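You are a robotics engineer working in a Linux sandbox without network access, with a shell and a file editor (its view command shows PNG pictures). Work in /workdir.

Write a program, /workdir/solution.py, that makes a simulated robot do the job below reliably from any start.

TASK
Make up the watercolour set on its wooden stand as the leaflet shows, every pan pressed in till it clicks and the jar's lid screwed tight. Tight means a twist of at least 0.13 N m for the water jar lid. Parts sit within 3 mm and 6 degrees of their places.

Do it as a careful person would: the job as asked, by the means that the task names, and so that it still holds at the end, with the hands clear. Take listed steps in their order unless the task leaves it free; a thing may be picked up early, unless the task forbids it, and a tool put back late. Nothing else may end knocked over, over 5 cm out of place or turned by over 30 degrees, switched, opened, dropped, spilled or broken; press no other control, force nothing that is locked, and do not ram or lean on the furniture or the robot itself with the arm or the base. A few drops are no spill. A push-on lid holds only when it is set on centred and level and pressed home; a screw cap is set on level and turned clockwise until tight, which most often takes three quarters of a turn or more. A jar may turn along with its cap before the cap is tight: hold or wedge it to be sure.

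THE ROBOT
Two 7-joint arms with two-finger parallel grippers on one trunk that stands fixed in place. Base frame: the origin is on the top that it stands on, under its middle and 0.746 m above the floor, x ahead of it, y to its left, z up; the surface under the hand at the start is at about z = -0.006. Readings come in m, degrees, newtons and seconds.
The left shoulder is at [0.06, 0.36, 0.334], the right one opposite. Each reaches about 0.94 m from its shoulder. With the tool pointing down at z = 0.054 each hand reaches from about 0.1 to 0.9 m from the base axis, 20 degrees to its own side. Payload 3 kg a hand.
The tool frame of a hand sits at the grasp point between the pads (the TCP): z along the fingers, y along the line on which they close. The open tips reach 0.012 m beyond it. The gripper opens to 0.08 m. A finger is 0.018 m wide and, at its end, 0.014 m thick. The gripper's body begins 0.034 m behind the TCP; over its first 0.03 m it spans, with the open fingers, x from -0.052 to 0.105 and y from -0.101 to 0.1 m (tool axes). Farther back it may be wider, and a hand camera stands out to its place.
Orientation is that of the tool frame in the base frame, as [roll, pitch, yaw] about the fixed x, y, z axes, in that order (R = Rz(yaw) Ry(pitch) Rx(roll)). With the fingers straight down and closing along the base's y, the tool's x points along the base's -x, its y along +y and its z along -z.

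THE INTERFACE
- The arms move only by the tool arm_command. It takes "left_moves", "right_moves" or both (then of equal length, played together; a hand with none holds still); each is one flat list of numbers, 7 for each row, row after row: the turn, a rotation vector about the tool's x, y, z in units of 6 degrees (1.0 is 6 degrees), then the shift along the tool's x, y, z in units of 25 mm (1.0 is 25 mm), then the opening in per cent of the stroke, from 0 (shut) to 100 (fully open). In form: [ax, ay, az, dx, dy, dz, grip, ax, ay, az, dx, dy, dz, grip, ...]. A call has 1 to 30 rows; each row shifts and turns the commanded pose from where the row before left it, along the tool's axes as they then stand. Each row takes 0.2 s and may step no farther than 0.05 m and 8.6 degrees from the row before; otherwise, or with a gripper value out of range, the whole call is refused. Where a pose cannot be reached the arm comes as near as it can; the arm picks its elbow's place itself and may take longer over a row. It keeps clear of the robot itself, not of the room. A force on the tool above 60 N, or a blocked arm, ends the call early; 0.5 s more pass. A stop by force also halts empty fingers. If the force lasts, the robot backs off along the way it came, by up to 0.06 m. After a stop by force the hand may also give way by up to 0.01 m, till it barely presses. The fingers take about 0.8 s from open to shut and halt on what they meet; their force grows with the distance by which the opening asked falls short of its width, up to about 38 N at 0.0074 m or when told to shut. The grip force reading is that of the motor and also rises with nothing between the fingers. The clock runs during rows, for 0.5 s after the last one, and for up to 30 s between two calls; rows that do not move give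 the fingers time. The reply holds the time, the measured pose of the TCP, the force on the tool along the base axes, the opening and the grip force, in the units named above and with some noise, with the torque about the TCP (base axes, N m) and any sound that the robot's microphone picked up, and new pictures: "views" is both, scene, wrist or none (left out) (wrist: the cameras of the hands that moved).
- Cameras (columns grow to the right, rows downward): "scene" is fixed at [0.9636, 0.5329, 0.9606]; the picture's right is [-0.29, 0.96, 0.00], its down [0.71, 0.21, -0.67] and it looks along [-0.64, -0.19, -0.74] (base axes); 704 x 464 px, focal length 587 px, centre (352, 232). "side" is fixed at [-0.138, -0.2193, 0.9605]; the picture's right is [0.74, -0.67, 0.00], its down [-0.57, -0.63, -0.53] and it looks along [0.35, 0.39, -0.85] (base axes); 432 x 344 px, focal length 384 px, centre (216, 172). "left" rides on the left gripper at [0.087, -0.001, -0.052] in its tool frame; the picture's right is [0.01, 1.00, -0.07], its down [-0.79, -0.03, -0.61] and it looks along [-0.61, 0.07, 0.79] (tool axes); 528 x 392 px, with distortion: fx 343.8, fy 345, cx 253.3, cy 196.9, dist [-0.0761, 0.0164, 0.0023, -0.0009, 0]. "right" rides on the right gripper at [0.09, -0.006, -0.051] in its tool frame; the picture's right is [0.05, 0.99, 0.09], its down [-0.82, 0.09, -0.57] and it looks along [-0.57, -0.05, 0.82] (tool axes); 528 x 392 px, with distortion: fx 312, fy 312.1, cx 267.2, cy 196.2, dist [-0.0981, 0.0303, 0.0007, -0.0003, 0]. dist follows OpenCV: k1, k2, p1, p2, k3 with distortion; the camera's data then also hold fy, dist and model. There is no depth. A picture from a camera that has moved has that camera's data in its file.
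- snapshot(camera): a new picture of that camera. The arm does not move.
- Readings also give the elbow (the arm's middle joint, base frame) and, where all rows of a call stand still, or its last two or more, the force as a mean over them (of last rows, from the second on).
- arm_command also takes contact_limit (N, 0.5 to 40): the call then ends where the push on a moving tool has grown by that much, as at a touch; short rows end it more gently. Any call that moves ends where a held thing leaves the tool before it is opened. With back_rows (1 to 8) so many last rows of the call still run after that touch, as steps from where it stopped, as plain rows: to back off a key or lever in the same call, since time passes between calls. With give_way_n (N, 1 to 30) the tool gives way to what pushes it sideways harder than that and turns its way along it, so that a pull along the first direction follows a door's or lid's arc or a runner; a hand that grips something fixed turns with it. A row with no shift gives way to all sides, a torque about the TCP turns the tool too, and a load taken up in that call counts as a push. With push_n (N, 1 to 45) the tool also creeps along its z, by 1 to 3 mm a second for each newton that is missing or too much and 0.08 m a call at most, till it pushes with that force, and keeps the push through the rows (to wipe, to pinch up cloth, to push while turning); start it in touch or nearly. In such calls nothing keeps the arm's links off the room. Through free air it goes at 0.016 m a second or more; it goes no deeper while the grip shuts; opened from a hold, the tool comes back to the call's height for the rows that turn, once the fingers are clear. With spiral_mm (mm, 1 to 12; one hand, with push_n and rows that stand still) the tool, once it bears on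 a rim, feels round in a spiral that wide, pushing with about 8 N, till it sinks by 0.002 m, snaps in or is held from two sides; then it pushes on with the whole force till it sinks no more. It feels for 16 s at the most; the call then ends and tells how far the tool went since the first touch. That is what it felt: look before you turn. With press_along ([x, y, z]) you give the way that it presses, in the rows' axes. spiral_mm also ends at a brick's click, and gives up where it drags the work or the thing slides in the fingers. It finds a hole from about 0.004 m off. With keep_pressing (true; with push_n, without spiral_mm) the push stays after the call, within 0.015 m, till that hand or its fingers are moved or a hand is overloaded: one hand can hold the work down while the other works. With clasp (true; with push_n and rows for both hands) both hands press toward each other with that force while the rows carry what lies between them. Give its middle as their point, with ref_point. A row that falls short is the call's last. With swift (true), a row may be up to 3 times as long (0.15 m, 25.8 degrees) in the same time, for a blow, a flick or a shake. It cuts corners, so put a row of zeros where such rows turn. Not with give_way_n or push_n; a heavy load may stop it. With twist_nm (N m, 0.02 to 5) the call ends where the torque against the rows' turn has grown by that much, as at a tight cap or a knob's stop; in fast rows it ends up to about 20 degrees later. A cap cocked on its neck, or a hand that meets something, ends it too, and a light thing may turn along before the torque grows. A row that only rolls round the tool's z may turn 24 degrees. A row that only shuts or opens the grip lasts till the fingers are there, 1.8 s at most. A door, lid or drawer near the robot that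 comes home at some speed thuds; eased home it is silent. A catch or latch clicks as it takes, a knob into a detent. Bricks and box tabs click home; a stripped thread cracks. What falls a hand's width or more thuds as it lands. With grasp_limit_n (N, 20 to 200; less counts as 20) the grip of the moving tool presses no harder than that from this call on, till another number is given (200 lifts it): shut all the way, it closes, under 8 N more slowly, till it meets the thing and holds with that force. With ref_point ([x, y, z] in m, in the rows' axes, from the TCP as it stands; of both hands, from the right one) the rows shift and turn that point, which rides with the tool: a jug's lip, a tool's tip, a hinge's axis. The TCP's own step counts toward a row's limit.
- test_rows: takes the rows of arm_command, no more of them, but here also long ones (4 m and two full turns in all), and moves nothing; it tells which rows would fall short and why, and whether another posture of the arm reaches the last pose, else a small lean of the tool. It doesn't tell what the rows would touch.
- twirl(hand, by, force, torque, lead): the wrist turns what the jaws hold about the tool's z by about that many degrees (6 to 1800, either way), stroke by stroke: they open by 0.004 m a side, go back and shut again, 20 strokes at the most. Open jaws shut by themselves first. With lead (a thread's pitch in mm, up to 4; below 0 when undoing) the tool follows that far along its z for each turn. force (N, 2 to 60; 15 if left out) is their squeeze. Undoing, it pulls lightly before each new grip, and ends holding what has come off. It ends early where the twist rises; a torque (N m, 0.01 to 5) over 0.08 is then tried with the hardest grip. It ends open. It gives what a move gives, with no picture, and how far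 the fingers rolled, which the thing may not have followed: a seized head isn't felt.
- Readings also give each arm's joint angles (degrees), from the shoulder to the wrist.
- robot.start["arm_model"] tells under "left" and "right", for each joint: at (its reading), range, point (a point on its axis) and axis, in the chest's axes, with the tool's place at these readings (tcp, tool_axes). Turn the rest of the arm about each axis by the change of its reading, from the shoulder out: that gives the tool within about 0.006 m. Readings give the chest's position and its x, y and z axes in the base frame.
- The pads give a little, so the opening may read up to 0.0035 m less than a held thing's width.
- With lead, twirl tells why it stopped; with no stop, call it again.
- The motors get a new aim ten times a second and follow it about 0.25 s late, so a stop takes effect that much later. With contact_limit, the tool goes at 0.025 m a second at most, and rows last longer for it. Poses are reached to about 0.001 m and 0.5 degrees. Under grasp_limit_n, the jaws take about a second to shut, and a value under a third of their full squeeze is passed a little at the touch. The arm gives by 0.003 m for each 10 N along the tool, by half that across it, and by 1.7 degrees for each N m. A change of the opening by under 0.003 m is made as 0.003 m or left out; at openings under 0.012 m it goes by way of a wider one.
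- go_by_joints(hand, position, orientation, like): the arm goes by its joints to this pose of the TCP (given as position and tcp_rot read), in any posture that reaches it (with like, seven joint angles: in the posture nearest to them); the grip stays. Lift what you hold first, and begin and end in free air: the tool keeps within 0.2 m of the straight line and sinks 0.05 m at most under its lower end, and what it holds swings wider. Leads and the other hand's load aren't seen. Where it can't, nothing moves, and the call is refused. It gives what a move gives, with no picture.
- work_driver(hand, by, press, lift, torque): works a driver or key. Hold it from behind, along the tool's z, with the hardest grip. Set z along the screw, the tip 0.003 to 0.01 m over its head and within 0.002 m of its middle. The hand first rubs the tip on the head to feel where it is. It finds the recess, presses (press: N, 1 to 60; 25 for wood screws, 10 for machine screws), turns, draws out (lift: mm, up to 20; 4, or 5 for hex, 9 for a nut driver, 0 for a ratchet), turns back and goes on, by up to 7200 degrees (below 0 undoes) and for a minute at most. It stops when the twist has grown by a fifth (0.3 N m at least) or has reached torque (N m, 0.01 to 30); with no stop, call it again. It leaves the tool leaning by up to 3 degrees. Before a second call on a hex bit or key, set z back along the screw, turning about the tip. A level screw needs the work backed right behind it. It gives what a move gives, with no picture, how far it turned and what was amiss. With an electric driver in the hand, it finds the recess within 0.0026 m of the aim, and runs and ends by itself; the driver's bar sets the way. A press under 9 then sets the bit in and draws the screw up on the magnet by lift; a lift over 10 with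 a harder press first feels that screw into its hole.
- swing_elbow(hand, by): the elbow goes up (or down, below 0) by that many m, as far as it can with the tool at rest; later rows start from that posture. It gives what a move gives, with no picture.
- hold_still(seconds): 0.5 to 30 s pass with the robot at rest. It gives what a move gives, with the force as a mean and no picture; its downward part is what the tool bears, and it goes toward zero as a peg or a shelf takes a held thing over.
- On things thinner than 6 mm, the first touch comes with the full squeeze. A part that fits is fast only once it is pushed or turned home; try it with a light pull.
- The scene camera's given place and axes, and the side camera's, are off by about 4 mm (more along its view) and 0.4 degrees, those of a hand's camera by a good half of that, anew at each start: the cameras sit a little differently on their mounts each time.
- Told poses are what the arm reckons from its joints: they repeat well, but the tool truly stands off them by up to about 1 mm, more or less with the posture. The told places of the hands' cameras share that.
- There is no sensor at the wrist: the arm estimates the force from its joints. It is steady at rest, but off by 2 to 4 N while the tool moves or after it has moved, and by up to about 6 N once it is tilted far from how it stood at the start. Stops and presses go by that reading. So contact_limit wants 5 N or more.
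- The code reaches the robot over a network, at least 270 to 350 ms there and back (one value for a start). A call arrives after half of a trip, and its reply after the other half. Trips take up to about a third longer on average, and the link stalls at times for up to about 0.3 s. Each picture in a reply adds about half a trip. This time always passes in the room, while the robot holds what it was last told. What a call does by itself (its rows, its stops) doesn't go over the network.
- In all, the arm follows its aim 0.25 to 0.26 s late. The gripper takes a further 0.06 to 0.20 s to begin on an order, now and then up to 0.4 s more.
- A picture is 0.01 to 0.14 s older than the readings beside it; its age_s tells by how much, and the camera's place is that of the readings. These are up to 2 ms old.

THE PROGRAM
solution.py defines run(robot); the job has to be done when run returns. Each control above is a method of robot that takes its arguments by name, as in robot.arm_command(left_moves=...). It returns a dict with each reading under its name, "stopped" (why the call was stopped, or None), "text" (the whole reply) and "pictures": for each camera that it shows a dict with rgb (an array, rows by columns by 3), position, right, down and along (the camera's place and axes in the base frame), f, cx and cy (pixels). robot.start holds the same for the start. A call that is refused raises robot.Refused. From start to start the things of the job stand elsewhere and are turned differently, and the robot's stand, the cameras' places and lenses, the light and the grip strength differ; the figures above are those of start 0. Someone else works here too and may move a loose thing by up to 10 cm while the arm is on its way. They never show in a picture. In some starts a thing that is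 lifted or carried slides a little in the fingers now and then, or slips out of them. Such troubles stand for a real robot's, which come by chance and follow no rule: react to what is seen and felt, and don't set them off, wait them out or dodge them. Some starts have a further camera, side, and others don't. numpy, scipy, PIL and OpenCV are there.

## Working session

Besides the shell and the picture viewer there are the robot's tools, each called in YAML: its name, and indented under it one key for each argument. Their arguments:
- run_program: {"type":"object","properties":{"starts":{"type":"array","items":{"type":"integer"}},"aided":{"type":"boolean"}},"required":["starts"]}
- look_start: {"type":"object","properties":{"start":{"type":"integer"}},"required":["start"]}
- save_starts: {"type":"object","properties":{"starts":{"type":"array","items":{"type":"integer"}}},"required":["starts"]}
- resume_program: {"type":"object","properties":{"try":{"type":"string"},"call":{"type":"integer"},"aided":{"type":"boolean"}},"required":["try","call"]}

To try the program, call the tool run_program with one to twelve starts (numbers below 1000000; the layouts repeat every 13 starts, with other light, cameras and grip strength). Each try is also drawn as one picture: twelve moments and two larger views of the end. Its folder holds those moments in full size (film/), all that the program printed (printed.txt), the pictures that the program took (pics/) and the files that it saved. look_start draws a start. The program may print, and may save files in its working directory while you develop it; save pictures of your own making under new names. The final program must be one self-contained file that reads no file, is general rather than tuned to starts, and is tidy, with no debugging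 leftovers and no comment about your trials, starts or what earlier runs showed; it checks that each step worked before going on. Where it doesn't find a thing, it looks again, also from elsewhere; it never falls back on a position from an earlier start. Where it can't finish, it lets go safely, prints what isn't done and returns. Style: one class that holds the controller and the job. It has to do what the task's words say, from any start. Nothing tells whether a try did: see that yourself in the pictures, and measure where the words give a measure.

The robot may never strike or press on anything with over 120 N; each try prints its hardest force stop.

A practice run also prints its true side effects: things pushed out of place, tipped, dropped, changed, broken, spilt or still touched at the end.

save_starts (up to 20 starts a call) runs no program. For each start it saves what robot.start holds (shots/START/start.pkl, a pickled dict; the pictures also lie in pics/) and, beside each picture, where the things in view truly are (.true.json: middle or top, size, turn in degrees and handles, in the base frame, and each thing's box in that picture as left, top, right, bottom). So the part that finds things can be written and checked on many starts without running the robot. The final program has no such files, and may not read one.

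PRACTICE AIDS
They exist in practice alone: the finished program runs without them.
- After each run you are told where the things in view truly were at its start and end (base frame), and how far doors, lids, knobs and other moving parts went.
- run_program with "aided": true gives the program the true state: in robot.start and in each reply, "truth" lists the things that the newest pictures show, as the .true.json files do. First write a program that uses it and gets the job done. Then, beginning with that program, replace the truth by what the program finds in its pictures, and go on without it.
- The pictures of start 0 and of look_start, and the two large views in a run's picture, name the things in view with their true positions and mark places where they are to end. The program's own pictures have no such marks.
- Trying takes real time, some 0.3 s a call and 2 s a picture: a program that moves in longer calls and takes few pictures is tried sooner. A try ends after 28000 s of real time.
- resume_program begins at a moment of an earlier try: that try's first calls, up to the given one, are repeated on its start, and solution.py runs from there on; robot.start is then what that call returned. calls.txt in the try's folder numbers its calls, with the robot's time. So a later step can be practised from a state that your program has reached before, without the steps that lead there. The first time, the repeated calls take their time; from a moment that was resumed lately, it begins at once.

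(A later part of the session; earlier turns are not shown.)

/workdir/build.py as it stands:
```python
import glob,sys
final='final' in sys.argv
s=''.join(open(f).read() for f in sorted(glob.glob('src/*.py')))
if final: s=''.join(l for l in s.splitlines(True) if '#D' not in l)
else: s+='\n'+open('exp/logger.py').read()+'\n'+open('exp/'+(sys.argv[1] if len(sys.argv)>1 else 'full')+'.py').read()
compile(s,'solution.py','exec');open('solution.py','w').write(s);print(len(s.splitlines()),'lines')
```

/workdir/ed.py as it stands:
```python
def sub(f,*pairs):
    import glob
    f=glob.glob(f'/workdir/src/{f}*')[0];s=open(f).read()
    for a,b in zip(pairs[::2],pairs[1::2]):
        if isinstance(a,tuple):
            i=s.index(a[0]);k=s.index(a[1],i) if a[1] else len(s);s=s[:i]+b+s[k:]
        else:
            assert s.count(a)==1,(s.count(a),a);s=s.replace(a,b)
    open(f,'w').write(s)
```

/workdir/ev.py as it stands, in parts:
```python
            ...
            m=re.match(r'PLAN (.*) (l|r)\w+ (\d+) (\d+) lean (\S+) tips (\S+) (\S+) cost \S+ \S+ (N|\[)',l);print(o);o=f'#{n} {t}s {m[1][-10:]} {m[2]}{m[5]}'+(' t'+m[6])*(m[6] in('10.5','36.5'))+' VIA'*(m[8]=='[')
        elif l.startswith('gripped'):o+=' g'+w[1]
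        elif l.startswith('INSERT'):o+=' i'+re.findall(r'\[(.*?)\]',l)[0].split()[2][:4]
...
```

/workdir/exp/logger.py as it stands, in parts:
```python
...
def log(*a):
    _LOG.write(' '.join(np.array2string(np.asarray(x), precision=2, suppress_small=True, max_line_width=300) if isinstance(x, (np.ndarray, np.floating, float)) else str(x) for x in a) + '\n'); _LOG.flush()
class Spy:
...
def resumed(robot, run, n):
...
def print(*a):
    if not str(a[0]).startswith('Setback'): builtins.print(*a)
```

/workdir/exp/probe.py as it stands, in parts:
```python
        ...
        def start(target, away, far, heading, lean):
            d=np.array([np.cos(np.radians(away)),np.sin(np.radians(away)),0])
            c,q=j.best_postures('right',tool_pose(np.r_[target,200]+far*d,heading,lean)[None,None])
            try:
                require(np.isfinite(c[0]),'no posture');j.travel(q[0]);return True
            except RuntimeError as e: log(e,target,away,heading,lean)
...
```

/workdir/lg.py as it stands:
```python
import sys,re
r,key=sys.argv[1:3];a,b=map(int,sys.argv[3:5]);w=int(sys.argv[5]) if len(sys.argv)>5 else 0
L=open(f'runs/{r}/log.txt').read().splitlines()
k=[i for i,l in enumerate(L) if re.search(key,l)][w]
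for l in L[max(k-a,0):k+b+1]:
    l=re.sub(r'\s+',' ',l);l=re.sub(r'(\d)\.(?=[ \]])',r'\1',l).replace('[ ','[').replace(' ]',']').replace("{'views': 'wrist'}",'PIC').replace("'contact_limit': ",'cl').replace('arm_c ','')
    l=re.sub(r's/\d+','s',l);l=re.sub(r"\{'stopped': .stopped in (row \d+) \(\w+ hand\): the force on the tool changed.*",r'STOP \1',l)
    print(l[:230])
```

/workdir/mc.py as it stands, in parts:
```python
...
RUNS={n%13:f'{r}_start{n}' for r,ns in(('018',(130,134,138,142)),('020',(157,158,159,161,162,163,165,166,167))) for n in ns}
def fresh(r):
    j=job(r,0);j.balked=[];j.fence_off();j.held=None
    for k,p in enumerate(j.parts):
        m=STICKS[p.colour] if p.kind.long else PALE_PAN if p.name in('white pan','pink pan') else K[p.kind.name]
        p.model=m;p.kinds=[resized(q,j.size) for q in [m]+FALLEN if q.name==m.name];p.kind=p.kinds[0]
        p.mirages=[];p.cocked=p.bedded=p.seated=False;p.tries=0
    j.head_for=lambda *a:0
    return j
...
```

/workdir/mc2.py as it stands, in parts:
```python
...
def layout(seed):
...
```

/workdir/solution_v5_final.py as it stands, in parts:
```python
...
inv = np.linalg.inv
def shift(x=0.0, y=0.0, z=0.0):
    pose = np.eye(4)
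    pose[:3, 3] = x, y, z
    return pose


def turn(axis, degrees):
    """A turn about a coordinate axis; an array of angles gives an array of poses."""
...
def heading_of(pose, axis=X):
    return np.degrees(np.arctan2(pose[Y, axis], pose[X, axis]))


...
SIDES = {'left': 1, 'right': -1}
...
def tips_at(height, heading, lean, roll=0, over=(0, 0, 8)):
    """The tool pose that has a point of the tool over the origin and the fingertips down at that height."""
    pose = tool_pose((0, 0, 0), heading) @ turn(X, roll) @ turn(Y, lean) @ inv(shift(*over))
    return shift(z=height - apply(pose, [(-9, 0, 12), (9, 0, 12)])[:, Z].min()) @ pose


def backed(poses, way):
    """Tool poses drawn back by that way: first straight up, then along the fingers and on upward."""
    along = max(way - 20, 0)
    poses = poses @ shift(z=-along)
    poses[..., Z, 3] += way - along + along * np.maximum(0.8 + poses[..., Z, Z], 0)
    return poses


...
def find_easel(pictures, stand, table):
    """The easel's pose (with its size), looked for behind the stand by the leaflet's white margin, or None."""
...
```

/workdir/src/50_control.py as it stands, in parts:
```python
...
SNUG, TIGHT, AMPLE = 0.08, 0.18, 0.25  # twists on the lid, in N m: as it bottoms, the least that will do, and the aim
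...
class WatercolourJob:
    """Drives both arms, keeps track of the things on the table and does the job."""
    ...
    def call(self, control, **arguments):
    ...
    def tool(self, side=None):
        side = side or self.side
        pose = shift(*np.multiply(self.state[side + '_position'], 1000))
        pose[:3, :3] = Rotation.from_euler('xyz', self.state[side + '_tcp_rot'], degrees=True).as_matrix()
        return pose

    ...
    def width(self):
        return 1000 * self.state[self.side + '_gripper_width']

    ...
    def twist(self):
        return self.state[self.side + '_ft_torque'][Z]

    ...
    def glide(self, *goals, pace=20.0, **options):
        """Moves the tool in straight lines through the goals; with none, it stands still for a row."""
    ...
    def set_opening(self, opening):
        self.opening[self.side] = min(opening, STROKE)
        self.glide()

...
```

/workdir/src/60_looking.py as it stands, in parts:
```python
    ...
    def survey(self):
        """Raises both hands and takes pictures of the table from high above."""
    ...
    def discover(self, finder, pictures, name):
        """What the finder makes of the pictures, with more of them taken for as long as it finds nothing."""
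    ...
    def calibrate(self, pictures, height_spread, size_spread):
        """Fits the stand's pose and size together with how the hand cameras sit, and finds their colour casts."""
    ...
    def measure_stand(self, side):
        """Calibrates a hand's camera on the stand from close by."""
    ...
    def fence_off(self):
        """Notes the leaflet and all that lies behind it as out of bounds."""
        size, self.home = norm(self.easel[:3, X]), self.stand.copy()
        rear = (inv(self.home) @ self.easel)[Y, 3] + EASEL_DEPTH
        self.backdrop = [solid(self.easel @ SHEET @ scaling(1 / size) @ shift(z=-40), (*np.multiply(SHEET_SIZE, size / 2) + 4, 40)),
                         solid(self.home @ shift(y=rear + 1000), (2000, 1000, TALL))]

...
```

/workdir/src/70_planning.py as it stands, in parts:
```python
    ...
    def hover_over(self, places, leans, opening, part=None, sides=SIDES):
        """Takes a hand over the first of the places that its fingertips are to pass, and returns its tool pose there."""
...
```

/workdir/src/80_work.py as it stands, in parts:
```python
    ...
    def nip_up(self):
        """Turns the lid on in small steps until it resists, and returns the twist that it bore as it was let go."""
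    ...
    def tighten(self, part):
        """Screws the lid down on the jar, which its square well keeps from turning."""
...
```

```bash
cd /workdir && grep -h -o "'stopped': .*" runs/031*/log.txt | cut -c1-140 | sed 's/row [0-9]*//; s/left hand\|right hand//' | sort | uniq -c | sort -rn | head; python lg.py 031_start182 "82 N" 9 4; grep -c "passed its limit" runs/0[12]*/log.txt | grep -v ":0"
```

```text
     44 'stopped': "stopped in  (): the force on the tool changed by as much as was asked; the commanded pose now lies on the row's l
     25 'stopped': "stopped in  (): the force on the tool changed by as much as was asked; the commanded pose now lies on the row's li
     13 'stopped': "stopped in  (): the force on the tool changed by as much as was asked; the commanded pose now lies on the row's 
      6 'stopped': 'the twist at the wrist rose to the torque asked for', 'fingers rolled': 2.0, 'strokes': 2}
      3 'stopped': 'the twist at the wrist rose to the torque asked for', 'fingers rolled': 10.0, 'strokes': 2}
      3 'stopped': 'stopped in  (): the force on the tool passed its limit at 60 N (the readings are from after the stop); the comman
      1 'stopped': 'the twist at the wrist rose to the torque asked for', 'fingers rolled': 9.0, 'strokes': 2}
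      1 'stopped': 'stopped in  (): the force on the tool passed its limit at 82 N (the readings are from after the stop); the comman
      1 'stopped': 'stopped in  (): the force on the tool passed its limit at 60 N (the readings are from after the stop); the command
      1 'stopped': 'stopped in  (): the force on the tool passed its limit at 60 N (the readings are from after the stop); the comma
 #32 78s go_by l [333 251.3 106.7] [180 -35 -156] F [1 -1 -1] w 79.9 q [22 2 -10 156 25 55 16] dq 5 
 #33 80s l [333.1 250.9 106.9] [180 -35 -156] F [1 -0 -1] w 79.9 PIC 
 stand 1 348 [0.3 0.14 -0.28 0 0 -0.02]
 #34 82s go_by l [279.6 117 120.2] [180 -12 84] F [-0 -0 -1] w 79.9 q [48 -7 1 164 -16 33 -32] dq 3 
 #35 83s l [280 117.5 120] [180 -12 84] F [-0 -0 -1] w 79.9 PIC 
 stand 1 246 [-0.44 0.21 0.22 0 0 -0]
calib 1 [308.41 178.52 10.58] -91.63 1.0153 0.12 [0.89 1.83 3.45 0.07 -0.19 -0.34] [-0.84 1.47 0.84 0.03 0.11 -0.1] [1.06 1.03 0.91] [1.03 1.06 0.92]
 #36 85s go_by l [337.8 123 122.6] [180 -12 119] F [1 0 0] w 79.9 q [43 -1 -2 155 -7 37 -14] dq 13 
 #37 87s l [329.8 138 31.1] [180 -12 118] F [1 -2 -2] w 0 
 #38 90s l [329.6 137.5 25.5] [-180 -12 118] F [1 -2 -4] w 0 {cl6} {'stopped': 'stopped in row 11 (left hand): the force on the tool passed its limit at 82 N (the readings are from after the stop); the commanded pose is now the me
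felt 11.83 10.58
 #39 92s l [337.1 122.9 122.3] [180 -12 118] F [-0 -1 -1] w 0 
calib 1 [308.56 178.89 11.83] -91.49 1.0154 0.12 [1.08 2.02 2.16 0.07 -0.17 -0.48] [-0.84 1.47 0.84 0.03 0.11 -0.1] [1.06 1.03 0.91] [1.03 1.06 0.92]
 #40 95s go_by l [446.1 134.8 196.2] [-180 10 168] F [0 -1 -2] w 0 q [33 -7 -3 153 -8 25 25] dq 1 
runs/010_start1/log.txt:1
runs/018_start138/log.txt:3
runs/018_start142/log.txt:1
```

```bash
cd /workdir && sed -i "s/elif l.startswith('gripped'):/elif l.startswith('RAKED'):o+=' RAKE'+''.join(str([round(float(x)) for x in v.split()[:2]]) for v in re.findall(r'\\\\[(.*?)\\\\]',l)[:2])\n        elif l.startswith('NIP'):o+=' '+l\n        elif l.startswith('gripped'):/" ev.py && python ev.py runs/031_start187 runs/031_start188 runs/031_start185 | sed 's/, /,/g'
```

```text
== runs/031_start187

#64 191s red pan r-12 g-0.92 <made-drop [421. -89. 122.]> found[404,-72,-1] c-1#82
#82 229s red pan l12 g-1.1 i1.72 ok(0.2,-0.1,1.3) click19
#110 287s pink pan r-12 g-1.1 <made-drop [413. -20. 123.]> found[414,-34,-2] c6#130
#130 332s pink pan l0 g-1.1 i2.62 ok(-0.6,0.3,2.4) click19
#158 392s ink eraser r36 g-2.29 <made-drop [428. -159. 111.]> found[424,-154,0] c3#177
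#177 429s ink eraser l-12 g-2.29 i0.33 ok(0.2,0.2,-0.8)
#197 471s t blue jar r24 g-0.45 i0.25 ok(0.6,0.4,0.2)
#217 512s low pencil r0 g-1.41 <made-drop [405. -152. 128.]> found[408,-152,-4] c0#235 RAKE[-17,11][-18,11] found[404,-145,-4] c2#246 RAKE[-17,11][-17,11] found[396,-137,-4] c3#257
#257 604s wash brush r12 g-1.71 <made-drop [305. -79. 129.]> found[316,-99,13] c11#295
#295 683s wash brush l0 OFF(1.6,7.9,-8.4,0,0,-0) g-0.41 i-2.0 OFF(-2.7,0.1,0.0,0,0,-0)
#316 725s wash brush l0 OFF(-2.9,-0.1,-0.0,0,0,0) g-1.41 i0.05 ok(-0.6,-0.0,0.0)
#334 755s ound brush r12 g-1.71 <made-drop [380. -119. 129.]> found[456,-157,-4] c5#355 RAKE[-70,3][-69,2] found[451,-157,-4] c10#368 RAKE[-5,-120][-5,-119] found[449,-266,-4] c5#380
#380 878s black lid l-24 g-1.48 < 388 [0.44 -16.18 0.03 0. 0. 0.46]> i-1.0 ok(0.3,-1.2,-1.5) NIP 4.4 -0.11 0.09 0.11 NIP 2.4 -0.23 0.08 -0.04 NIP 3.2 -0.05 0.44 -0.08 <TWIRL True 6.56 5.69> < [-10.53 22.34 -0.14 0. 0. -10.08]> ok(-0.7,0.2,-5.1) RAKE[-4,-20][-3,-19] found[396,-150,-4] c1#484 RAKE[-4,-20][-4,-20] found[397,-166,-4] c2#495 RAKE[-4,-20][-3,-19] found[393,-183,-4] c1#506
#506 1228s ound brush r24 g-1.41 i0.63 ok(0.0,-0.9,0.0)
#526 1268s low pencil l12 g-1.41 i-0.2 ok(0.2,0.5,0.0) END 1316
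== runs/031_start188

#62 189s pink pan l36 g-0.88 <made-drop [383. 247. 112.]> found[388,257,2] c1#80
#80 232s pink pan r-12 g-1.14 i2.04 ok(-0.1,-0.9,0.3) click44
#109 302s blue pan l53 t10.5 <hand does not get there>
#118 322s blue pan l53 t10.5 <hand does not get there>
#125 334s blue pan l53 t10.5 <hand does not get there> found[174,423,9] c1#138
#138 360s blue pan l53 t10.5 <hand does not get there>
#145 386s blue pan l53 t10.5 <hand does not get there>
#152 397s blue pan l53 t10.5 <hand does not get there> found[174,423,9] c4#165
#165 424s blue pan l47 t10.5 g-1.14 <made-drop [383. 161. 120.]> found[404,123,5] c6F#183
#183 473s blue pan r-12 VIA g-1.09 i0.19 OFF(206.7,98.8,8.0,0,0,90)
#201 517s blue pan l36 VIA OFF(206.6,97.9,8.2,0,0,90) g-1.09 i-0.4 <FAILED gave up>
#217 556s ink eraser r12 g-2.39 <made-drop [382. 199. 124.]> found[408,242,2] c5#237
#237 597s ink eraser r-12 g-3.97 i0.45 ok(-0.1,0.4,0.3)
#255 637s t blue jar l0 g-0.38 i0.2 ok(-0.3,0.3,0.5)
#276 689s low pencil r0 g-1.64 <made-drop [343. 272. 131.]> found[345,269,24] c1#297
#297 730s low pencil r0 OFF(4.5,0.1,0.0,0,0,0) g-1.64 i-0.0 ok(-0.2,-0.1,0.0)
#315 764s wash brush r0 g-1.64 <made-drop [358. 176. 126.]> found[425,177,-2] c12#343 <no hand gets there> found[425,177,-2] c12#359 <no hand gets there> <FAILED not found>
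#379 962s ound brush r-12 g-1.64 <made-drop [380. 151. 130.]> found[405,152,-2] c5#398 RAKE[-3,340][0,81] found[403,174,-2] c6#411 RAKE[-3,340][-2,210] found[405,291,-2] c5#423
#423 1086s black lid l0 g-1.07 i0.13 ok(0.2,0.5,-0.6) NIP 13.2 0.01 0.51 0. <TWIRL True 6.26 5.77> ok(-0.2,-0.2,-5.5) RAKE[-4,190][-6,192] found[406,386,-2] c6#526 RAKE[2,120][3,120] found[408,430,-2] c4#538 RAKE[-4,40][-4,38] found[408,434,-2] c3#549 RAKE[-4,40][-3,39] found[408,440,-2] c3#560 RAKE[-4,40][-5,41] <FAILED gave up> END 1486
== runs/031_start185

#73 211s green pan r12 g-1.02 <made-drop [462. -244. 128.]> found[490,-239,9] c3F#92
#92 254s green pan l-12 VIA g-1.08 i0.34 OFF(65.3,37.5,8.6,-0,-0,-178)
#110 304s green pan r36 VIA OFF(66.2,37.3,8.4,-0,-0,-179) g-1.48 i-0.2 found[378,-221,22] c1#132
#132 362s green pan r12 OFF(64.5,36.5,5.4,0,0,-0) g-1.02 i1.63 ok(0.2,0.1,1.7) click7.
#156 424s teal pan r12 g-1.28 <made-drop [440. -47. 128.]> found[467,-28,6] c6F#173
#173 460s teal pan l-12 VIA g-1.02 i1.96 OFF(172.9,94.4,5.9,0,0,90)
#192 506s teal pan r36 VIA OFF(174.4,94.2,5.1,0,0,90) g-1.28 i-0.1 found[377,-227,26] c2F#214
#214 560s teal pan r36 VIA OFF(177.2,92.5,8.6,0,0,180) g-1.48 i-0.3 found[379,-221,22] c-1#234
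#234 615s teal pan r12 OFF(171.6,93.8,5.3,0,0,-0) g-1.28 i1.65 ok(0.0,0.1,1.4) click3.
#258 669s ink eraser r36 g-2.02 <made-drop [447. -107. 116.]> found[438,-114,24] c6#276
#276 700s ink eraser r24 OFF(-88.9,129.8,6.3,0,0,-29) g-2.02 i1.38 ok(0.4,0.1,0.9)
#294 734s t blue jar r47 g-0.23 i0.67 ok(-0.1,0.1,-0.2)
#312 770s low pencil r12 g-1.95 <made-drop [452. -347. 127.]> found[524,-333,2] c6#329
#329 802s low pencil r24 g-1.95 i0.16 ok(0.5,1.0,-0.0)
#349 840s wash brush r12 g-1.55 <made-drop [440. -217. 133.]> found[498,-221,2] c7#366 <no hand gets there> found[498,-221,2] c7#373 <no hand gets there> found[498,-221,2] c10#382
#382 913s ound brush r12 g-1.95 <made-drop [474. -334. 129.]> found[474,-338,2] c1#399
#399 947s ound brush r12 <red round brush is no longer there> found[498,-383,2] c4#411
#411 971s ound brush r0 g-1.95 i-0.3 ok(-0.1,-1.1,0.0)
#430 1006s black lid r24 g-1.12 i-1.2 ok(-0.6,-0.5,0.4) NIP 3.2 0.16 0.49 0.1 <TWIRL True 5.02 5.53> ok(0.9,-0.1,-4.9) <no hand gets there> found[498,-221,2] c12#503 <no hand gets there> found[498,-221,2] c14#518 <no hand gets there> <FAILED not found> END 1352
```

```bash
cd /workdir; grep -H "passed its limit" runs/010*/log.txt runs/018*/log.txt | sed 's/  */ /g; s/the force on the tool//' | cut -c1-200; echo; grep -c "slipped out\|left the tool\|stopped on its way" runs/0[012]*/log.txt | grep -v ":0" | tr '\n' ' '; echo; ls -d runs/0[012]* | wc -l;  grep -c gripped runs/0[012]*/log.txt | grep -v ":0" | sed 's/runs.//; s/.log.txt//; s/start//' | tr '\n' ' '; echo; grep "twirl.*stopped" runs/028*/log.txt | cut -c150-; python lg.py 031_start187 "^NIP" 16 1 | cut -c1-200;  python lg.py 031_start188 "not get there" 7 1 | cut -c1-330
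```

```text
runs/010_start1/log.txt: #25 58s/46 arm_c r [ 371.6 -199.8 24.5] [ 180. -12. -177.] F [-0. -0. 1.] w 0. {'contact_limit': 6} {'stopped': 'stopped in row 10 (right hand):  passed its limit at 60 N (the
runs/018_start138/log.txt: #597 1237s/1014 go_by r [ 564.5 -188.5 238.2] [176. 15. -70.] F [-0. 2. -3.] w 79.9 q [ 12. 7. 3. 124. 17. 56. -107.] dq 12 {'stopped': 'stopped (right hand):  passed its li
runs/018_start138/log.txt: #598 1238s/1015 go_by r [ 574.8 -181.8 233.9] [178. 15. -62.] F [-1. 2. -2.] w 79.9 q [ 12. 9. 4. 122. 17. 56. -113.] dq 27 {'stopped': 'stopped (right hand):  passed its li
runs/018_start138/log.txt: #1151 2805s/2451 go_by r [ 561. -186.2 244. ] [175. 15. -71.] F [ 0. 0. -2.] w 79.9 q [ 13. 6. 2. 124. 17. 57. -105.] dq 14 {'stopped': 'stopped (right hand):  passed its li
runs/018_start142/log.txt: #396 784s/652 arm_c r [282.9 -84.4 35.2] [180. 0. -91.] F [0. 1. 1.] w 6. {'stopped': 'stopped in row 4 (right hand):  passed its limit at 60 N (the readings are from after 

runs/010_start4/log.txt:2 runs/014_start4/log.txt:2 runs/018_start130/log.txt:2 runs/018_start134/log.txt:2 runs/019_start148/log.txt:1 
66
010_1:14 010_11:9 010_4:28 014_12:17 014_4:16 014_9:16 018_130:21 018_134:20 018_138:19 018_142:21 019_144:26 019_146:26 019_148:32 019_149:33 019_153:36 020_157:22 020_158:22 020_159:20 020_161:20 020_162:15 020_163:20 020_165:20 020_166:22 020_167:22 
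': 'the twist at the wrist rose to the torque asked for', 'fingers rolled': 2.0, 'strokes': 2}
 #429 1049s l [287.8 -278.3 56.7] [180 0 78] F [0 -1 0] w 55.4 
 #430 1063s twirl l [287.8 -278.5 56.3] [-180 0 55] F [0 -0 1] w 61.1 {'by': 25, 'force': 20, 'torque': 0.08, 'lead': 3.0} {'stopped': 'the twist at the wrist rose to the torque asked for', 'fingers r
 #431 1065s l [288.1 -279 57.4] [-180 0 78] F [0 -1 -0] w 55.1 
 #432 1067s l [288.1 -278.9 57.3] [-180 0 78] F [0 -1 -0] w 40.3 
 #433 1068s l [288.1 -278.9 57.3] [-180 0 78] F [0 -0 -0] w 40.3 
 #434 1069s l [288.1 -278.9 57.3] [-180 0 78] F [0 -0 -0] w 40.3 
 #435 1070s l [288.1 -278.9 57.3] [-180 0 78] F [1 -0 -1] w 40.3 
 #436 1071s l [288 -279 57.3] [-180 0 77] F [1 -0 0] w 40.3 
 #437 1072s l [288.1 -278.9 57.3] [-180 0 76] F [1 0 -0] w 40.3 
 #438 1073s l [288 -278.8 57.3] [-180 0 76] F [1 0 0] w 40.3 
 #439 1074s l [288 -278.8 57.3] [-180 0 76] F [1 0 0] w 40.3 
 #440 1075s l [287.9 -278.7 57.3] [-180 0 76] F [-0 0 -0] w 40.3 
 #441 1076s l [287.9 -278.7 57.3] [-180 0 75] F [0 -0 -1] w 40.3 
 #442 1077s l [287.9 -278.7 57.3] [-180 0 75] F [1 -1 -1] w 40.3 
 #443 1078s l [287.9 -278.7 57.3] [-180 0 74] F [1 -1 -1] w 40.3 
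 #444 1079s l [288 -278.7 57.3] [-180 0 74] F [1 -1 -1] w 55.1 
NIP 4.4 -0.11 0.09 0.11
 #445 1080s l [288 -278.6 56.9] [-180 0 79] F [0 -1 -0] w 55.1 
 #112 312s go_by l [243.1 433 109.9] [-180 -53 -171] F [-1 -0 1] w 79.8 q [-27 5 10 157 -7 72 -2] dq 3 
 #113 314s l [243 432.7 109.6] [-180 -53 -171] F [-2 -1 1] w 36.3 PIC 
 track blue pan q 1 1 shown 1 col 1.07 [-0.13 0.48 0.24 0 0 -0.12] [174.1 422.41 8.43]
 #114 316s l [180.6 423.7 46.5] [180 -53 -171] F [-0 -2 0] w 36.3 
 #115 317s l [180.9 423.7 46.7] [180 -53 -171] F [-0 -1 0] w 36.3 PIC 
 track blue pan q 0.99 1 shown 1 col 1.1 [-0.47 -0.2 -0.9 0 0 0.25] [173.83 422.84 7.53]
 #116 319s l [181 423.9 30.5] [180 -53 -171] F [-0 -1 1] w 36.3 {cl9} STOP row 6
TROUBLE the hand does not get there
 #117 320s l [180.9 423.9 30.8] [180 -53 -171] F [-1 -1 1] w 36.3 
```

```bash
cd /workdir && grep -h "slipped out\|stopped on its way" -B12 runs/010_start4/log.txt runs/014_start4/log.txt runs/018_start13[04]/log.txt runs/019_start148/log.txt | grep "gripped\|TROUBLE" | sed 's/\[[^]]*\]//g' | cut -c1-80; python - <<'E'
from ed import sub
sub('20',"for y in (-18, 18) for x, z","for y in (-18, 0, 18) for x, z")
sub('80',("    def nip_up(","    def tighten("),
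'''    def nip_up(self):
        """Turns the lid on in small steps; it is tight once the twist rises, and falls by enough as the fingers let go."""
        opening, idle, tight = self.opening[self.side], self.twist(), False
        for step in turn(Z, np.arange(0.4, 20, 0.4)):
            if self.opening[self.side]:
                self.set_opening(0)
            self.glide(self.work @ step)
            loaded = self.twist()
            if loaded - idle > AMPLE:
                self.set_opening(opening)
                log('NIP', heading_of(step), idle, loaded, self.twist())  #D
                idle = self.twist()
                tight = loaded - idle > TIGHT
                if tight:
                    break
        self.set_opening(opening)
        self.glide(self.work)
        return tight

''',"and self.nip_up() > TIGHT","and self.nip_up()")
E
grep twirl runs/031_start187/log.txt | tail -5 | sed 's/{.by.: \([0-9]*\)[^}]*}/by\1/; s/the twist at the wrist rose to the torque asked for//' | cut -c1-200;  grep "twirl\|NIP\|AGAIN" runs/031_start192/log.txt | tail -7 | sed 's/{.by.: \([0-9]*\)[^}]*}/by\1/; s/the twist at the wrist rose to the torque asked for//' | cut -c1-200
cat > exp/touch.py <<'E'
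def twisting(robot):
    j = resumed(robot, '031_start187', 427); j.side = 'left'; j.work = j.tool(); j.opening[j.side] = j.width()
    def where():
        T = robot.snapshot(camera='scene')['truth']; T = T['things'] if isinstance(T, dict) else T
        return [t['yaw'] for t in T if 'stand' in t['name'] or 'jar' in t['name']]
    log('W', where())
    plan = [dict(force=10, torque=0.05), dict(force=20, torque=0.07), dict(force=10), dict(force=20, torque=0.08)]
    for _ in range(9):
        r = j.call('twirl', hand=j.side, by=25, lead=3.0, **plan[0]); log('W twirl', plan[0], r.get('fingers rolled'), r.get('strokes'), bool(r['stopped']), heading_of(inv(j.work) @ j.tool()), where())
        j.aim[j.side] = j.tool(); j.glide(j.work)
        if r['stopped'] or len(plan) < 4:
            plan.pop(0); log('W nip', j.nip_up(), where())
        if not plan: break
def run(robot):
    if robot.start['clock'] > 1: return twisting(robot)
    j = WatercolourJob(Spy(robot))
    pictures = j.survey()
    j.stand, j.size = j.discover(find_stand, pictures, 'stand')
    j.calibrate(pictures, 5, 0.02)
    j.easel = j.discover(lambda some: find_easel(some, j.stand, j.table), pictures, 'leaflet')
    j.fence_off(); j.measure_stand(j.side)
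    R = np.random.default_rng(1)
    w = j.hover_over([j.stand @ shift(45, 25)], (12,), 0, sides=[j.side]); h = heading_of(w, Y) - 90
    for k in range(120):
        v = k % 4; op, lean, roll = ((0, 12, 0), (0, 0, 0), (16, 12, 0), (16, 10, 4))[v]
        xy = np.array([45, 25]) + (k % 8 >= 4) * R.uniform([0, -10], [25, 35])
        T = shift(*(j.stand @ shift(*xy))[:3, 3]) @ tips_at(0, h, lean, roll, over=(-8 * np.sign(lean), 0, 11))
        j.opening[j.side] = op
        j.glide(backed(T, 14), backed(T, 7 + R.uniform()))
        r = j.glide(backed(T, -7), pace=1, contact_limit=6)
        log('TOUCH', v, xy.round(), 'SPIKE ' + r['stopped'].split('limit at ')[1][:5] if 'limit at' in str(r['stopped']) else 'ok' if r['stopped'] else 'none', str(r['stopped'])[11:17])
        j.glide(backed(T, 8))
    j.glide(backed(T, 80))
E
python build.py touch
```

```text
  gripped -0.83 
TROUBLE the orange pan slipped out of the fingers
  gripped -0.29 
TROUBLE the arm was stopped on its way
  gripped -2.34  white dish 
TROUBLE the white dish slipped out of the grip
  gripped -2.2  pale pink eraser 
TROUBLE the pale pink eraser slipped out of the grip
  #426 1040s/1052 twirl l [ 288.3 -279.    56.6] [-180.   -0.   53.] F [-1.  0.  0.] w 60.7 by25 {'fingers rolled': 25.0, 'strokes': 1}
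  #428 1048s/1059 twirl l [ 287.7 -279.    57.3] [180.  -0.  53.] F [0. 0. 0.] w 60.7 by25 {'fingers rolled': 25.0, 'strokes': 1}
  #430 1063s/1073 twirl l [ 287.8 -278.5   56.3] [-180.    0.   55.] F [ 0. -0.  1.] w 61.1 by25 {'stopped': '', 'fingers rolled': 10.0, 'strokes': 2}
  #446 1093s/1104 twirl l [ 288.2 -278.4   56.7] [-180.    0.   74.] F [ 1.  0. -1.] w 61.4 by25 {'stopped': '', 'fingers rolled': 2.0, 'strokes': 2}
  #457 1119s/1132 twirl l [ 287.7 -278.6   56.9] [180.   0.  75.] F [ 0. -1. -1.] w 60.7 by25 {'stopped': '', 'fingers rolled': 2.0, 'strokes': 2}
  #531 1377s/1496 twirl l [334.3  14.6  61.3] [180.   0.  -1.] F [1. 1. 1.] w 61.7 by25 {'fingers rolled': 25.0, 'strokes': 1}
  #533 1386s/1505 twirl l [333.6  14.3  59.1] [-180.    0.   -1.] F [ 2. -2.  2.] w 61.2 by25 {'fingers rolled': 25.0, 'strokes': 1}
  #535 1403s/1523 twirl l [334.6  14.   59.2] [180.   0.   4.] F [0. 1. 2.] w 61. by25 {'stopped': '', 'fingers rolled': 10.0, 'strokes': 2}
NIP 5.2 -0.07 0.16 0.07
  #553 1436s/1562 twirl l [334.   13.9  59.2] [180.   0.  20.] F [-0. -0.  1.] w 61.5 by25 {'stopped': '', 'fingers rolled': 2.0, 'strokes': 2}
NIP 14.4 0.1 0.37 0.07
  STAND AGAIN 0.68 396 [-6.59 14.18  0.25  0.    0.   -6.19]
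1792 lines
```

run_program:
  starts: [185,182,1]
  aided: true

```text
start 185: the program ran to its end; ended at 725 s after 388 calls; force stops 10, the hardest at 60 N; side effects: none; picture: runs/032_start185/film.png
truly, at the start (base frame, m): wooden paint stand middle [0.35, -0.157, 0.014], turned -88.0 degrees; mixing dish middle [0.203, -0.392, 0.007], turned 9.0 degrees; mixing dish middle [0.211, -0.472, 0.007], turned 2.0 degrees; square water jar middle [0.136, -0.505, 0.021], turned -90.0 degrees; block eraser middle [0.292, -0.392, 0.006], turned 24.0 degrees; red round brush middle [0.457, -0.474, 0.018], turned -85.0 degrees; blue wash brush middle [0.377, -0.48, 0.018], turned -85.0 degrees; yellow sketching pencil middle [0.417, -0.475, 0.018], turned -85.0 degrees; white paint pan middle [0.273, 0.094, 0.012], turned -76.0 degrees; yellow paint pan middle [0.2, 0.128, 0.012], turned -76.0 degrees; grey paint pan middle [0.26, 0.143, 0.012], turned -76.0 degrees; red paint pan middle [0.248, 0.193, 0.012], turned -76.0 degrees; pink paint pan middle [0.175, 0.227, 0.012], turned -76.0 degrees; green paint pan middle [0.235, 0.242, 0.012], turned -76.0 degrees; blue paint pan middle [0.212, 0.078, 0.012], turned -76.0 degrees; teal paint pan middle [0.333, 0.109, 0.012], turned -76.0 degrees
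truly, at the end (base frame, m): wooden paint stand middle [0.35, -0.156, 0.014], turned -88.0 degrees; mixing dish middle [0.203, -0.392, 0.007], turned 9.0 degrees; mixing dish middle [0.211, -0.472, 0.007], turned 2.0 degrees; square water jar middle [0.136, -0.505, 0.021], turned -90.0 degrees; block eraser middle [0.292, -0.392, 0.006], turned 24.0 degrees; red round brush middle [0.457, -0.474, 0.018], turned -85.0 degrees; blue wash brush middle [0.377, -0.48, 0.018], turned -85.0 degrees; yellow sketching pencil middle [0.417, -0.475, 0.018], turned -85.0 degrees; white paint pan middle [0.273, 0.094, 0.012], turned -76.0 degrees; yellow paint pan middle [0.2, 0.128, 0.012], turned -76.0 degrees; grey paint pan middle [0.26, 0.143, 0.012], turned -76.0 degrees; red paint pan middle [0.248, 0.193, 0.012], turned -76.0 degrees; pink paint pan middle [0.175, 0.227, 0.012], turned -76.0 degrees; green paint pan middle [0.235, 0.242, 0.012], turned -76.0 degrees; blue paint pan middle [0.212, 0.078, 0.012], turned -76.0 degrees; teal paint pan middle [0.333, 0.109, 0.012], turned -76.0 degrees

start 182: the program ran to its end; ended at 751 s after 389 calls; force stops 6, the hardest at 60 N; side effects: none; picture: runs/032_start182/film.png
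truly, at the start (base frame, m): wooden paint stand middle [0.308, 0.179, 0.01], turned -92.0 degrees; mixing dish middle [0.15, 0.067, 0.003], turned 21.0 degrees; mixing dish middle [0.197, -0.031, 0.003], turned 23.0 degrees; square water jar middle [0.113, -0.09, 0.017], turned -96.0 degrees; block eraser middle [0.318, -0.064, 0.002], turned 20.0 degrees; red round brush middle [0.485, -0.137, 0.014], turned -83.0 degrees; blue wash brush middle [0.405, -0.146, 0.014], turned -83.0 degrees; yellow sketching pencil middle [0.445, -0.139, 0.014], turned -83.0 degrees; white paint pan middle [0.276, 0.436, 0.009], turned -110.0 degrees; yellow paint pan middle [0.23, 0.513, 0.009], turned -110.0 degrees; grey paint pan middle [0.295, 0.489, 0.009], turned -110.0 degrees; red paint pan middle [0.314, 0.542, 0.009], turned -110.0 degrees; pink paint pan middle [0.268, 0.619, 0.009], turned -110.0 degrees; green paint pan middle [0.333, 0.596, 0.009], turned -110.0 degrees; blue paint pan middle [0.211, 0.459, 0.009], turned -110.0 degrees; teal paint pan middle [0.341, 0.413, 0.009], turned -110.0 degrees
truly, at the end (base frame, m): wooden paint stand middle [0.308, 0.179, 0.01], turned -92.0 degrees; mixing dish middle [0.15, 0.067, 0.003], turned 21.0 degrees; mixing dish middle [0.197, -0.031, 0.003], turned 23.0 degrees; square water jar middle [0.113, -0.09, 0.017], turned -96.0 degrees; block eraser middle [0.318, -0.064, 0.002], turned 20.0 degrees; red round brush middle [0.485, -0.137, 0.014], turned -83.0 degrees; blue wash brush middle [0.405, -0.146, 0.014], turned -83.0 degrees; yellow sketching pencil middle [0.445, -0.139, 0.014], turned -83.0 degrees; white paint pan middle [0.276, 0.436, 0.009], turned -110.0 degrees; yellow paint pan middle [0.23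, 0.513, 0.009], turned -110.0 degrees; grey paint pan middle [0.295, 0.489, 0.009], turned -110.0 degrees; red paint pan middle [0.314, 0.542, 0.009], turned -110.0 degrees; pink paint pan middle [0.268, 0.619, 0.009], turned -110.0 degrees; green paint pan middle [0.333, 0.596, 0.009], turned -110.0 degrees; blue paint pan middle [0.211, 0.459, 0.009], turned -110.0 degrees; teal paint pan middle [0.341, 0.413, 0.009], turned -110.0 degrees

start 1: the program ran to its end; ended at 727 s after 388 calls; force stops 6, the hardest at 64 N; side effects: none; picture: runs/032_start1/film.png
truly, at the start (base frame, m): wooden paint stand middle [0.342, -0.155, 0.009], turned -87.0 degrees; mixing dish middle [0.204, -0.336, 0.002], turned 5.0 degrees; mixing dish middle [0.225, -0.42, 0.002], turned -12.0 degrees; square water jar middle [0.269, -0.572, 0.016], turned -54.0 degrees; block eraser middle [0.327, -0.389, 0.001], turned -22.0 degrees; red round brush middle [0.511, -0.479, 0.013], turned -88.0 degrees; blue wash brush middle [0.428, -0.482, 0.013], turned -88.0 degrees; yellow sketching pencil middle [0.469, -0.478, 0.013], turned -88.0 degrees; white paint pan middle [0.293, 0.11, 0.008], turned -63.0 degrees; yellow paint pan middle [0.215, 0.128, 0.008], turned -63.0 degrees; orange paint pan middle [0.326, 0.184, 0.008], turned -63.0 degrees; red paint pan middle [0.247, 0.201, 0.008], turned -63.0 degrees; pink paint pan middle [0.169, 0.219, 0.008], turned -63.0 degrees; green paint pan middle [0.225, 0.247, 0.008], turned -63.0 degrees; blue paint pan middle [0.238, 0.082, 0.008], turned -63.0 degrees; grey paint pan middle [0.27, 0.156, 0.008], turned -63.0 degrees
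truly, at the end (base frame, m): wooden paint stand middle [0.341, -0.155, 0.009], turned -87.0 degrees; mixing dish middle [0.204, -0.336, 0.002], turned 5.0 degrees; mixing dish middle [0.225, -0.42, 0.002], turned -12.0 degrees; square water jar middle [0.269, -0.572, 0.016], turned -54.0 degrees; block eraser middle [0.327, -0.389, 0.001], turned -22.0 degrees; red round brush middle [0.511, -0.479, 0.013], turned -88.0 degrees; blue wash brush middle [0.428, -0.482, 0.013], turned -88.0 degrees; yellow sketching pencil middle [0.469, -0.478, 0.013], turned -88.0 degrees; white paint pan middle [0.293, 0.11, 0.008], turned -63.0 degrees; yellow paint pan middle [0.215, 0.128, 0.008], turned -63.0 degrees; orange paint pan middle [0.326, 0.184, 0.008], turned -63.0 degrees; red paint pan middle [0.247, 0.201, 0.008], turned -63.0 degrees; pink paint pan middle [0.169, 0.219, 0.008], turned -63.0 degrees; green paint pan middle [0.225, 0.247, 0.008], turned -63.0 degrees; blue paint pan middle [0.238, 0.082, 0.008], turned -63.0 degrees; grey paint pan middle [0.27, 0.156, 0.008], turned -63.0 degrees
```

resume_program:
  try: "031_start187"
  call: 427
  aided: true

```text
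start 187: the program ran to its end; ended at 1220 s after 103 calls; force stops 0; side effects: none; picture: runs/033_start187/film.png
truly, at the start (base frame, m): wooden paint stand middle [0.243, -0.157, 0.007], turned -92.0 degrees; mixing dish middle [0.234, -0.384, 0.0], turned -1.0 degrees; mixing dish middle [0.16, -0.463, 0.0], turned -9.0 degrees; square water jar middle [0.232, -0.573, 0.014], turned -68.0 degrees; block eraser middle [0.297, -0.431, -0.001], turned -18.0 degrees; red round brush middle [0.574, -0.388, 0.011], turned -80.0 degrees; blue wash brush middle [0.493, -0.403, 0.011], turned -80.0 degrees; yellow sketching pencil middle [0.533, -0.393, 0.011], turned -80.0 degrees; white paint pan middle [0.291, 0.119, 0.006], turned -64.0 degrees; yellow paint pan middle [0.214, 0.136, 0.006], turned -64.0 degrees; grey paint pan middle [0.269, 0.164, 0.006], turned -64.0 degrees; red paint pan middle [0.247, 0.209, 0.006], turned -64.0 degrees; pink paint pan middle [0.169, 0.227, 0.006], turned -64.0 degrees; orange paint pan middle [0.324, 0.191, 0.006], turned -64.0 degrees; blue paint pan middle [0.236, 0.091, 0.006], turned -64.0 degrees; green paint pan middle [0.224, 0.254, 0.006], turned -64.0 degrees
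truly, at the end (base frame, m): wooden paint stand middle [0.307, -0.143, 0.007], turned -126.0 degrees; mixing dish middle [0.234, -0.384, 0.0], turned -1.0 degrees; mixing dish middle [0.16, -0.463, 0.0], turned -9.0 degrees; square water jar middle [0.289, -0.279, 0.027], turned -36.0 degrees; block eraser middle [0.243, -0.161, 0.012], turned -126.0 degrees; red round brush middle [0.453, -0.27, -0.004], turned -96.0 degrees; blue wash brush middle [0.39, -0.131, 0.022], turned -126.0 degrees; yellow sketching pencil middle [0.456, -0.171, -0.004], turned -107.0 degrees; white paint pan middle [0.291, 0.119, 0.006], turned -64.0 degrees; yellow paint pan middle [0.214, 0.136, 0.006], turned -64.0 degrees; grey paint pan middle [0.269, 0.164, 0.006], turned -64.0 degrees; red paint pan middle [0.329, -0.092, 0.011], turned -126.0 degrees; pink paint pan middle [0.313, -0.114, 0.011], turned 54.0 degrees; orange paint pan middle [0.324, 0.191, 0.006], turned -64.0 degrees; blue paint pan middle [0.236, 0.091, 0.006], turned -64.0 degrees; green paint pan middle [0.224, 0.254, 0.006], turned -64.0 degrees
```

```bash
cd /workdir && grep "^W\|^NIP" runs/033_start187/log.txt; for r in 185 182 1; do echo $r; grep "TOUCH.*SPIKE" runs/032_start$r/log.txt | cut -c7- | sed 's/SPIKE//; s/\.//g' | tr '\n' ';'; echo; grep TOUCH runs/032_start$r/log.txt | sed 's/\[.*\]//' | awk '{print $2,$3,$NF}' | sort | uniq -c | tr -s ' ' | tr '\n' ';'; echo; done
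```

```text
W [-92.0, -3.0]
W twirl {'force': 10, 'torque': 0.05} 25. 1 False 25.3 [-92.0, -2.0]
W twirl {'force': 10, 'torque': 0.05} 10. 2 True 16.8 [-92.0, -2.0]
NIP 6.4 -0.25 0.01 -0.1
NIP 15.6 -0.1 0.21 0.03
NIP 17.2 0.03 0.45 -0.13
W nip True [-92.0, -2.0]
W twirl {'force': 20, 'torque': 0.07} 2. 2 True 4.1 [-99.0, -9.0]
NIP 2.4 -0.15 0.18 -0.04
W nip True [-99.0, -11.0]
W twirl {'force': 10} 25. 4 False 12.8 [-119.0, -29.0]
NIP 2. -0.01 0.26 -0.05
W nip True [-119.0, -29.0]
W twirl {'force': 20, 'torque': 0.08} 2. 2 True 5.6 [-126.0, -35.0]
NIP 3.6 -0.07 0.26 0.02
W nip True [-126.0, -36.0]
185
0 [45 25]  60 N  row 12;0 [45 25]  60 N  row 10;2 [45 25]  60 N  row 10;0 [52 15]  60 N  row 11;0 [64 35]  60 N  row 12;2 [69 51]  60 N  row 11;0 [45 25]  60 N  row 12;0 [52 40]  60 N  row 12;0 [45 25]  60 N  row 12;2 [52 41]  60 N  row 10;
 1 0 SPIKE 10; 1 0 SPIKE 11; 5 0 SPIKE 12; 3 0 ok 10; 8 0 ok 11; 12 0 ok 12; 8 1 ok 10; 15 1 ok 11; 7 1 ok 12; 2 2 SPIKE 10; 1 2 SPIKE 11; 3 2 ok 10; 13 2 ok 11; 10 2 ok 12; 1 2 ok 13; 16 3 ok 10; 2 3 ok 8; 12 3 ok 9;
182
2 [50 27]  60 N  row 11;2 [45 25]  60 N  row 11;2 [45 25]  60 N  row 10;2 [45 25]  60 N  row 12;0 [50 50]  60 N  row 12;
 1 0 SPIKE 12; 5 0 ok 10; 20 0 ok 11; 4 0 ok 12; 3 1 ok 10; 20 1 ok 11; 6 1 ok 12; 1 1 ok 9; 1 2 SPIKE 10; 2 2 SPIKE 11; 1 2 SPIKE 12; 1 2 ok 10; 16 2 ok 11; 8 2 ok 12; 1 2 ok 13; 16 3 ok 10; 3 3 ok 8; 11 3 ok 9;
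1
2 [70 27]  60 N  row 11;0 [67 48]  60 N  row 9 ;2 [69 51]  60 N  row 10;2 [50 34]  60 N  row 10;2 [69 36]  64 N  row 10;
 1 0 SPIKE 9; 8 0 ok 10; 17 0 ok 11; 2 0 ok 12; 2 0 ok 9; 11 1 ok 10; 13 1 ok 11; 2 1 ok 12; 1 1 ok 7; 3 1 ok 9; 3 2 SPIKE 10; 1 2 SPIKE 11; 8 2 ok 10; 13 2 ok 11; 4 2 ok 12; 1 2 ok 9; 6 3 ok 10; 1 3 ok 7; 5 3 ok 8; 18 3 ok 9;
```

```bash
cd /workdir && python ev.py runs/031_start194 runs/031_start182 runs/031_start192 | sed 's/, /,/g; s/<made-drop[^>]*>/DROP/' | grep "==\|<\|RAKE\|OFF"; grep -h PRESSED runs/020*/log.txt | awk '{print int($NF+.5)}' | sort -n | uniq -c | tr -s ' ' | tr '\n' ';'
cat > t45.py <<'E'
from mc2 import *
o=[]
for seed in range(40):
    j,name=layout(seed) if seed>12 else (fresh(RUNS[seed]),seed)
    j.parts=[];j.supports=[];j.rails=[]
    for s in SIDES:
        try:j.hover_over([j.stand@shift(45,25)],[0],0,sides=[s])
        except RuntimeError:o.append((name,s))
print(o)
E
OMP_NUM_THREADS=1 python t45.py
```

```text
== runs/031_start194
#63 198s grey pan r0 g-1.14 DROP found[473,-33,4] c3#80 RAKE[4,190][5,193] found[478,159,3] c-2#93
#137 390s brown pan r0 OFF(-9.8,153.7,5.7,0,0,62) g-1.14 i2.1 ok(-0.2,-0.2,1.2) click22
#182 496s ink eraser l-12 OFF(55.2,127.2,4.9,0,0,121) g-4.22 i0.08 ok(-0.7,0.6,-0.7)
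#200 535s t blue jar r36 VIA g-0.28 i1.63 OFF(-51.6,-39.2,5.6,0,0,0)
#218 582s t blue jar r12 OFF(-51.5,-39.1,5.5,0,0,0) g-0.88 i0.35 ok(0.0,-0.2,0.5)
#278 715s low pencil r12 OFF(2.8,0.7,0.0,0,0,0) g-1.72 i0.17 ok(-1.6,1.1,0.0)
#321 795s wash brush r12 OFF(47.4,0.3,5.8,0,0,-2) <h brush is not squarely in fingers>
#329 811s wash brush l0 OFF(42.5,1.0,5.8,0,0,-4) <h brush is not squarely in fingers> found[409,-73,31] c4#346
#346 848s wash brush l12 OFF(48.5,-0.3,5.6,0,0,-1) <h brush is not squarely in fingers>
#354 864s wash brush r-12 OFF(51.8,-0.7,5.6,0,0,-1) <h brush is not squarely in fingers>
#365 889s wash brush l24 OFF(46.5,0.5,5.6,0,0,-1) g-3.02 <lue wash brush slipped out of grip> found[410,-74,28] c7#382
#382 925s wash brush l-12 OFF(45.5,0.9,3.0,0,0,-2) g-1.82 i3. i3. i3.1 i3.2 i3.2 i2.9 i2.9 i3.3 ok(0.7,0.2,0.0)
#414 985s ound brush r0 g-1.42 DROP found[310,-36,17] c14#450 RAKE[-1,-20][-1,-18] found[309,-40,17] c6#461 RAKE[-1,-20][0,-17] found[311,-45,17] c5#472 RAKE[-1,-20][-1,-17] found[311,-48,17] c8#483
#483 1163s ound brush l36 OFF(24.6,-76.8,-8.3,0,0,1) g-1.22 i-1.5 ok(-1.0,-0.4,0.0)
#504 1206s black lid r24 g-1.45 i3.86 i-0.4 ok(-0.3,-0.1,0.9) NIP 15.6 0.12 0.17 0.02 NIP 3.6 -0.08 0.43 -0.07 <TWIRL True 5.45 5.58> ok(0.4,-0.3,-4.8) END 1475
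== runs/031_start182
#102 296s yellow pan r-24 VIA OFF(177.1,38.1,8.3,-0,-0,-179) g-1. i-1.2 found[332,112,19] c-1#123
#123 367s yellow pan r12 OFF(173.7,38.3,5.9,-0,-0,-90) g-1.22 i2.14 ok(-0.3,0.5,1.0) click40
#217 594s ink eraser r0 OFF(-33.8,90.3,5.4,0,0,-13) g-3.6 i0.15 ok(0.5,-0.3,0.1)
#256 676s low pencil l12 g-1.84 DROP found[474,216,-1] c14#282 <no hand gets there> found[474,216,-1] c12#306 <no hand gets there> found[474,233,-1] c13#321
#321 870s wash brush l12 g-1.84 DROP found[459,145,-1] c5#339 <no hand gets there> found[459,145,-1] c5#346 <no hand gets there> found[459,145,-1] c8#353
#353 942s ound brush r0 g-1.54 DROP <FAILED not found>
#411 1093s black lid l0 g-2.01 i0.18 ok(0.2,1.1,0.9) NIP 14. 0.06 0.27 0.09 <TWIRL True 6.54 5.58> ok(0.4,-0.0,-5.3) <no hand gets there> <FAILED not found> <no hand gets there> found[459,145,-1] c11#561 <no hand gets there> <FAILED not found> END 1594
== runs/031_start192
#81 224s orange pan l36 VIA <hand does not get there>
#88 249s orange pan r-12 VIA g-1.29 i0.67 OFF(67.1,38.8,5.2,-0,-0,-90)
#107 289s orange pan r36 VIA OFF(67.3,40.4,4.7,0,0,-90) g-1.29 i0.49 found[306,67,23] c6F#127
#127 343s orange pan r36 VIA OFF(67.1,45.7,10.0,-0,-0,-90) g-1.2 i0.5 found[295,67,19] c4#147
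#147 414s orange pan r0 OFF(68.2,35.4,5.8,0,0,90) g-1.05 i2.02 ok(-0.5,0.2,2.1) click40
#194 524s grey pan r36 <grey pan is no longer there> found[425,58,2] c1#209
#276 717s ink eraser l12 OFF(12.7,109.3,5.8,0,0,96) g-4.59 i0.34 ok(-0.3,0.3,0.3)
#314 805s low pencil l12 g-1.86 DROP found[469,-3,-1] c2#332 RAKE[-69,-9][-69,-8] found[453,-8,-1] c4#343 RAKE[-39,-8][-39,-8] found[441,-12,-1] c2#354
#354 904s wash brush l12 g-1.86 DROP found[423,-67,-1] c13#391 <hand does not get there> <hand does not get there> <FAILED not found>
#437 1115s ound brush r0 g-1.66 DROP found[397,106,-1] c6#457 RAKE[8,-18][8,-16] found[403,92,-1] c4#468
#486 1216s black lid l-12 g-1.11 i-1.6 ok(0.5,0.4,-0.6) NIP 5.2 -0.07 0.16 0.07 NIP 14.4 0.1 0.37 0.07 <TWIRL True 5.79 5.72> <396 [-6.59 14.18 0.25 0. 0. -6.19]> ok(-0.4,0.4,-5.0) RAKE[-40,-4][-39,-4] found[427,-13,-1] c7#608 RAKE[-20,4][-20,2] found[416,-11,-1] c4#619 RAKE[-4,-20][-2,-18] found[417,-9,-1] c8#630 RAKE[-4,-20][-3,-19] found[414,-30,-1] c5#641
#641 1601s low pencil l12 <hand does not get there>
#648 1614s low pencil r-12 <hand does not get there> <FAILED gave up> END 1642
 37 0; 26 12; 19 24; 7 36; 1 47; 2 53;[]
```

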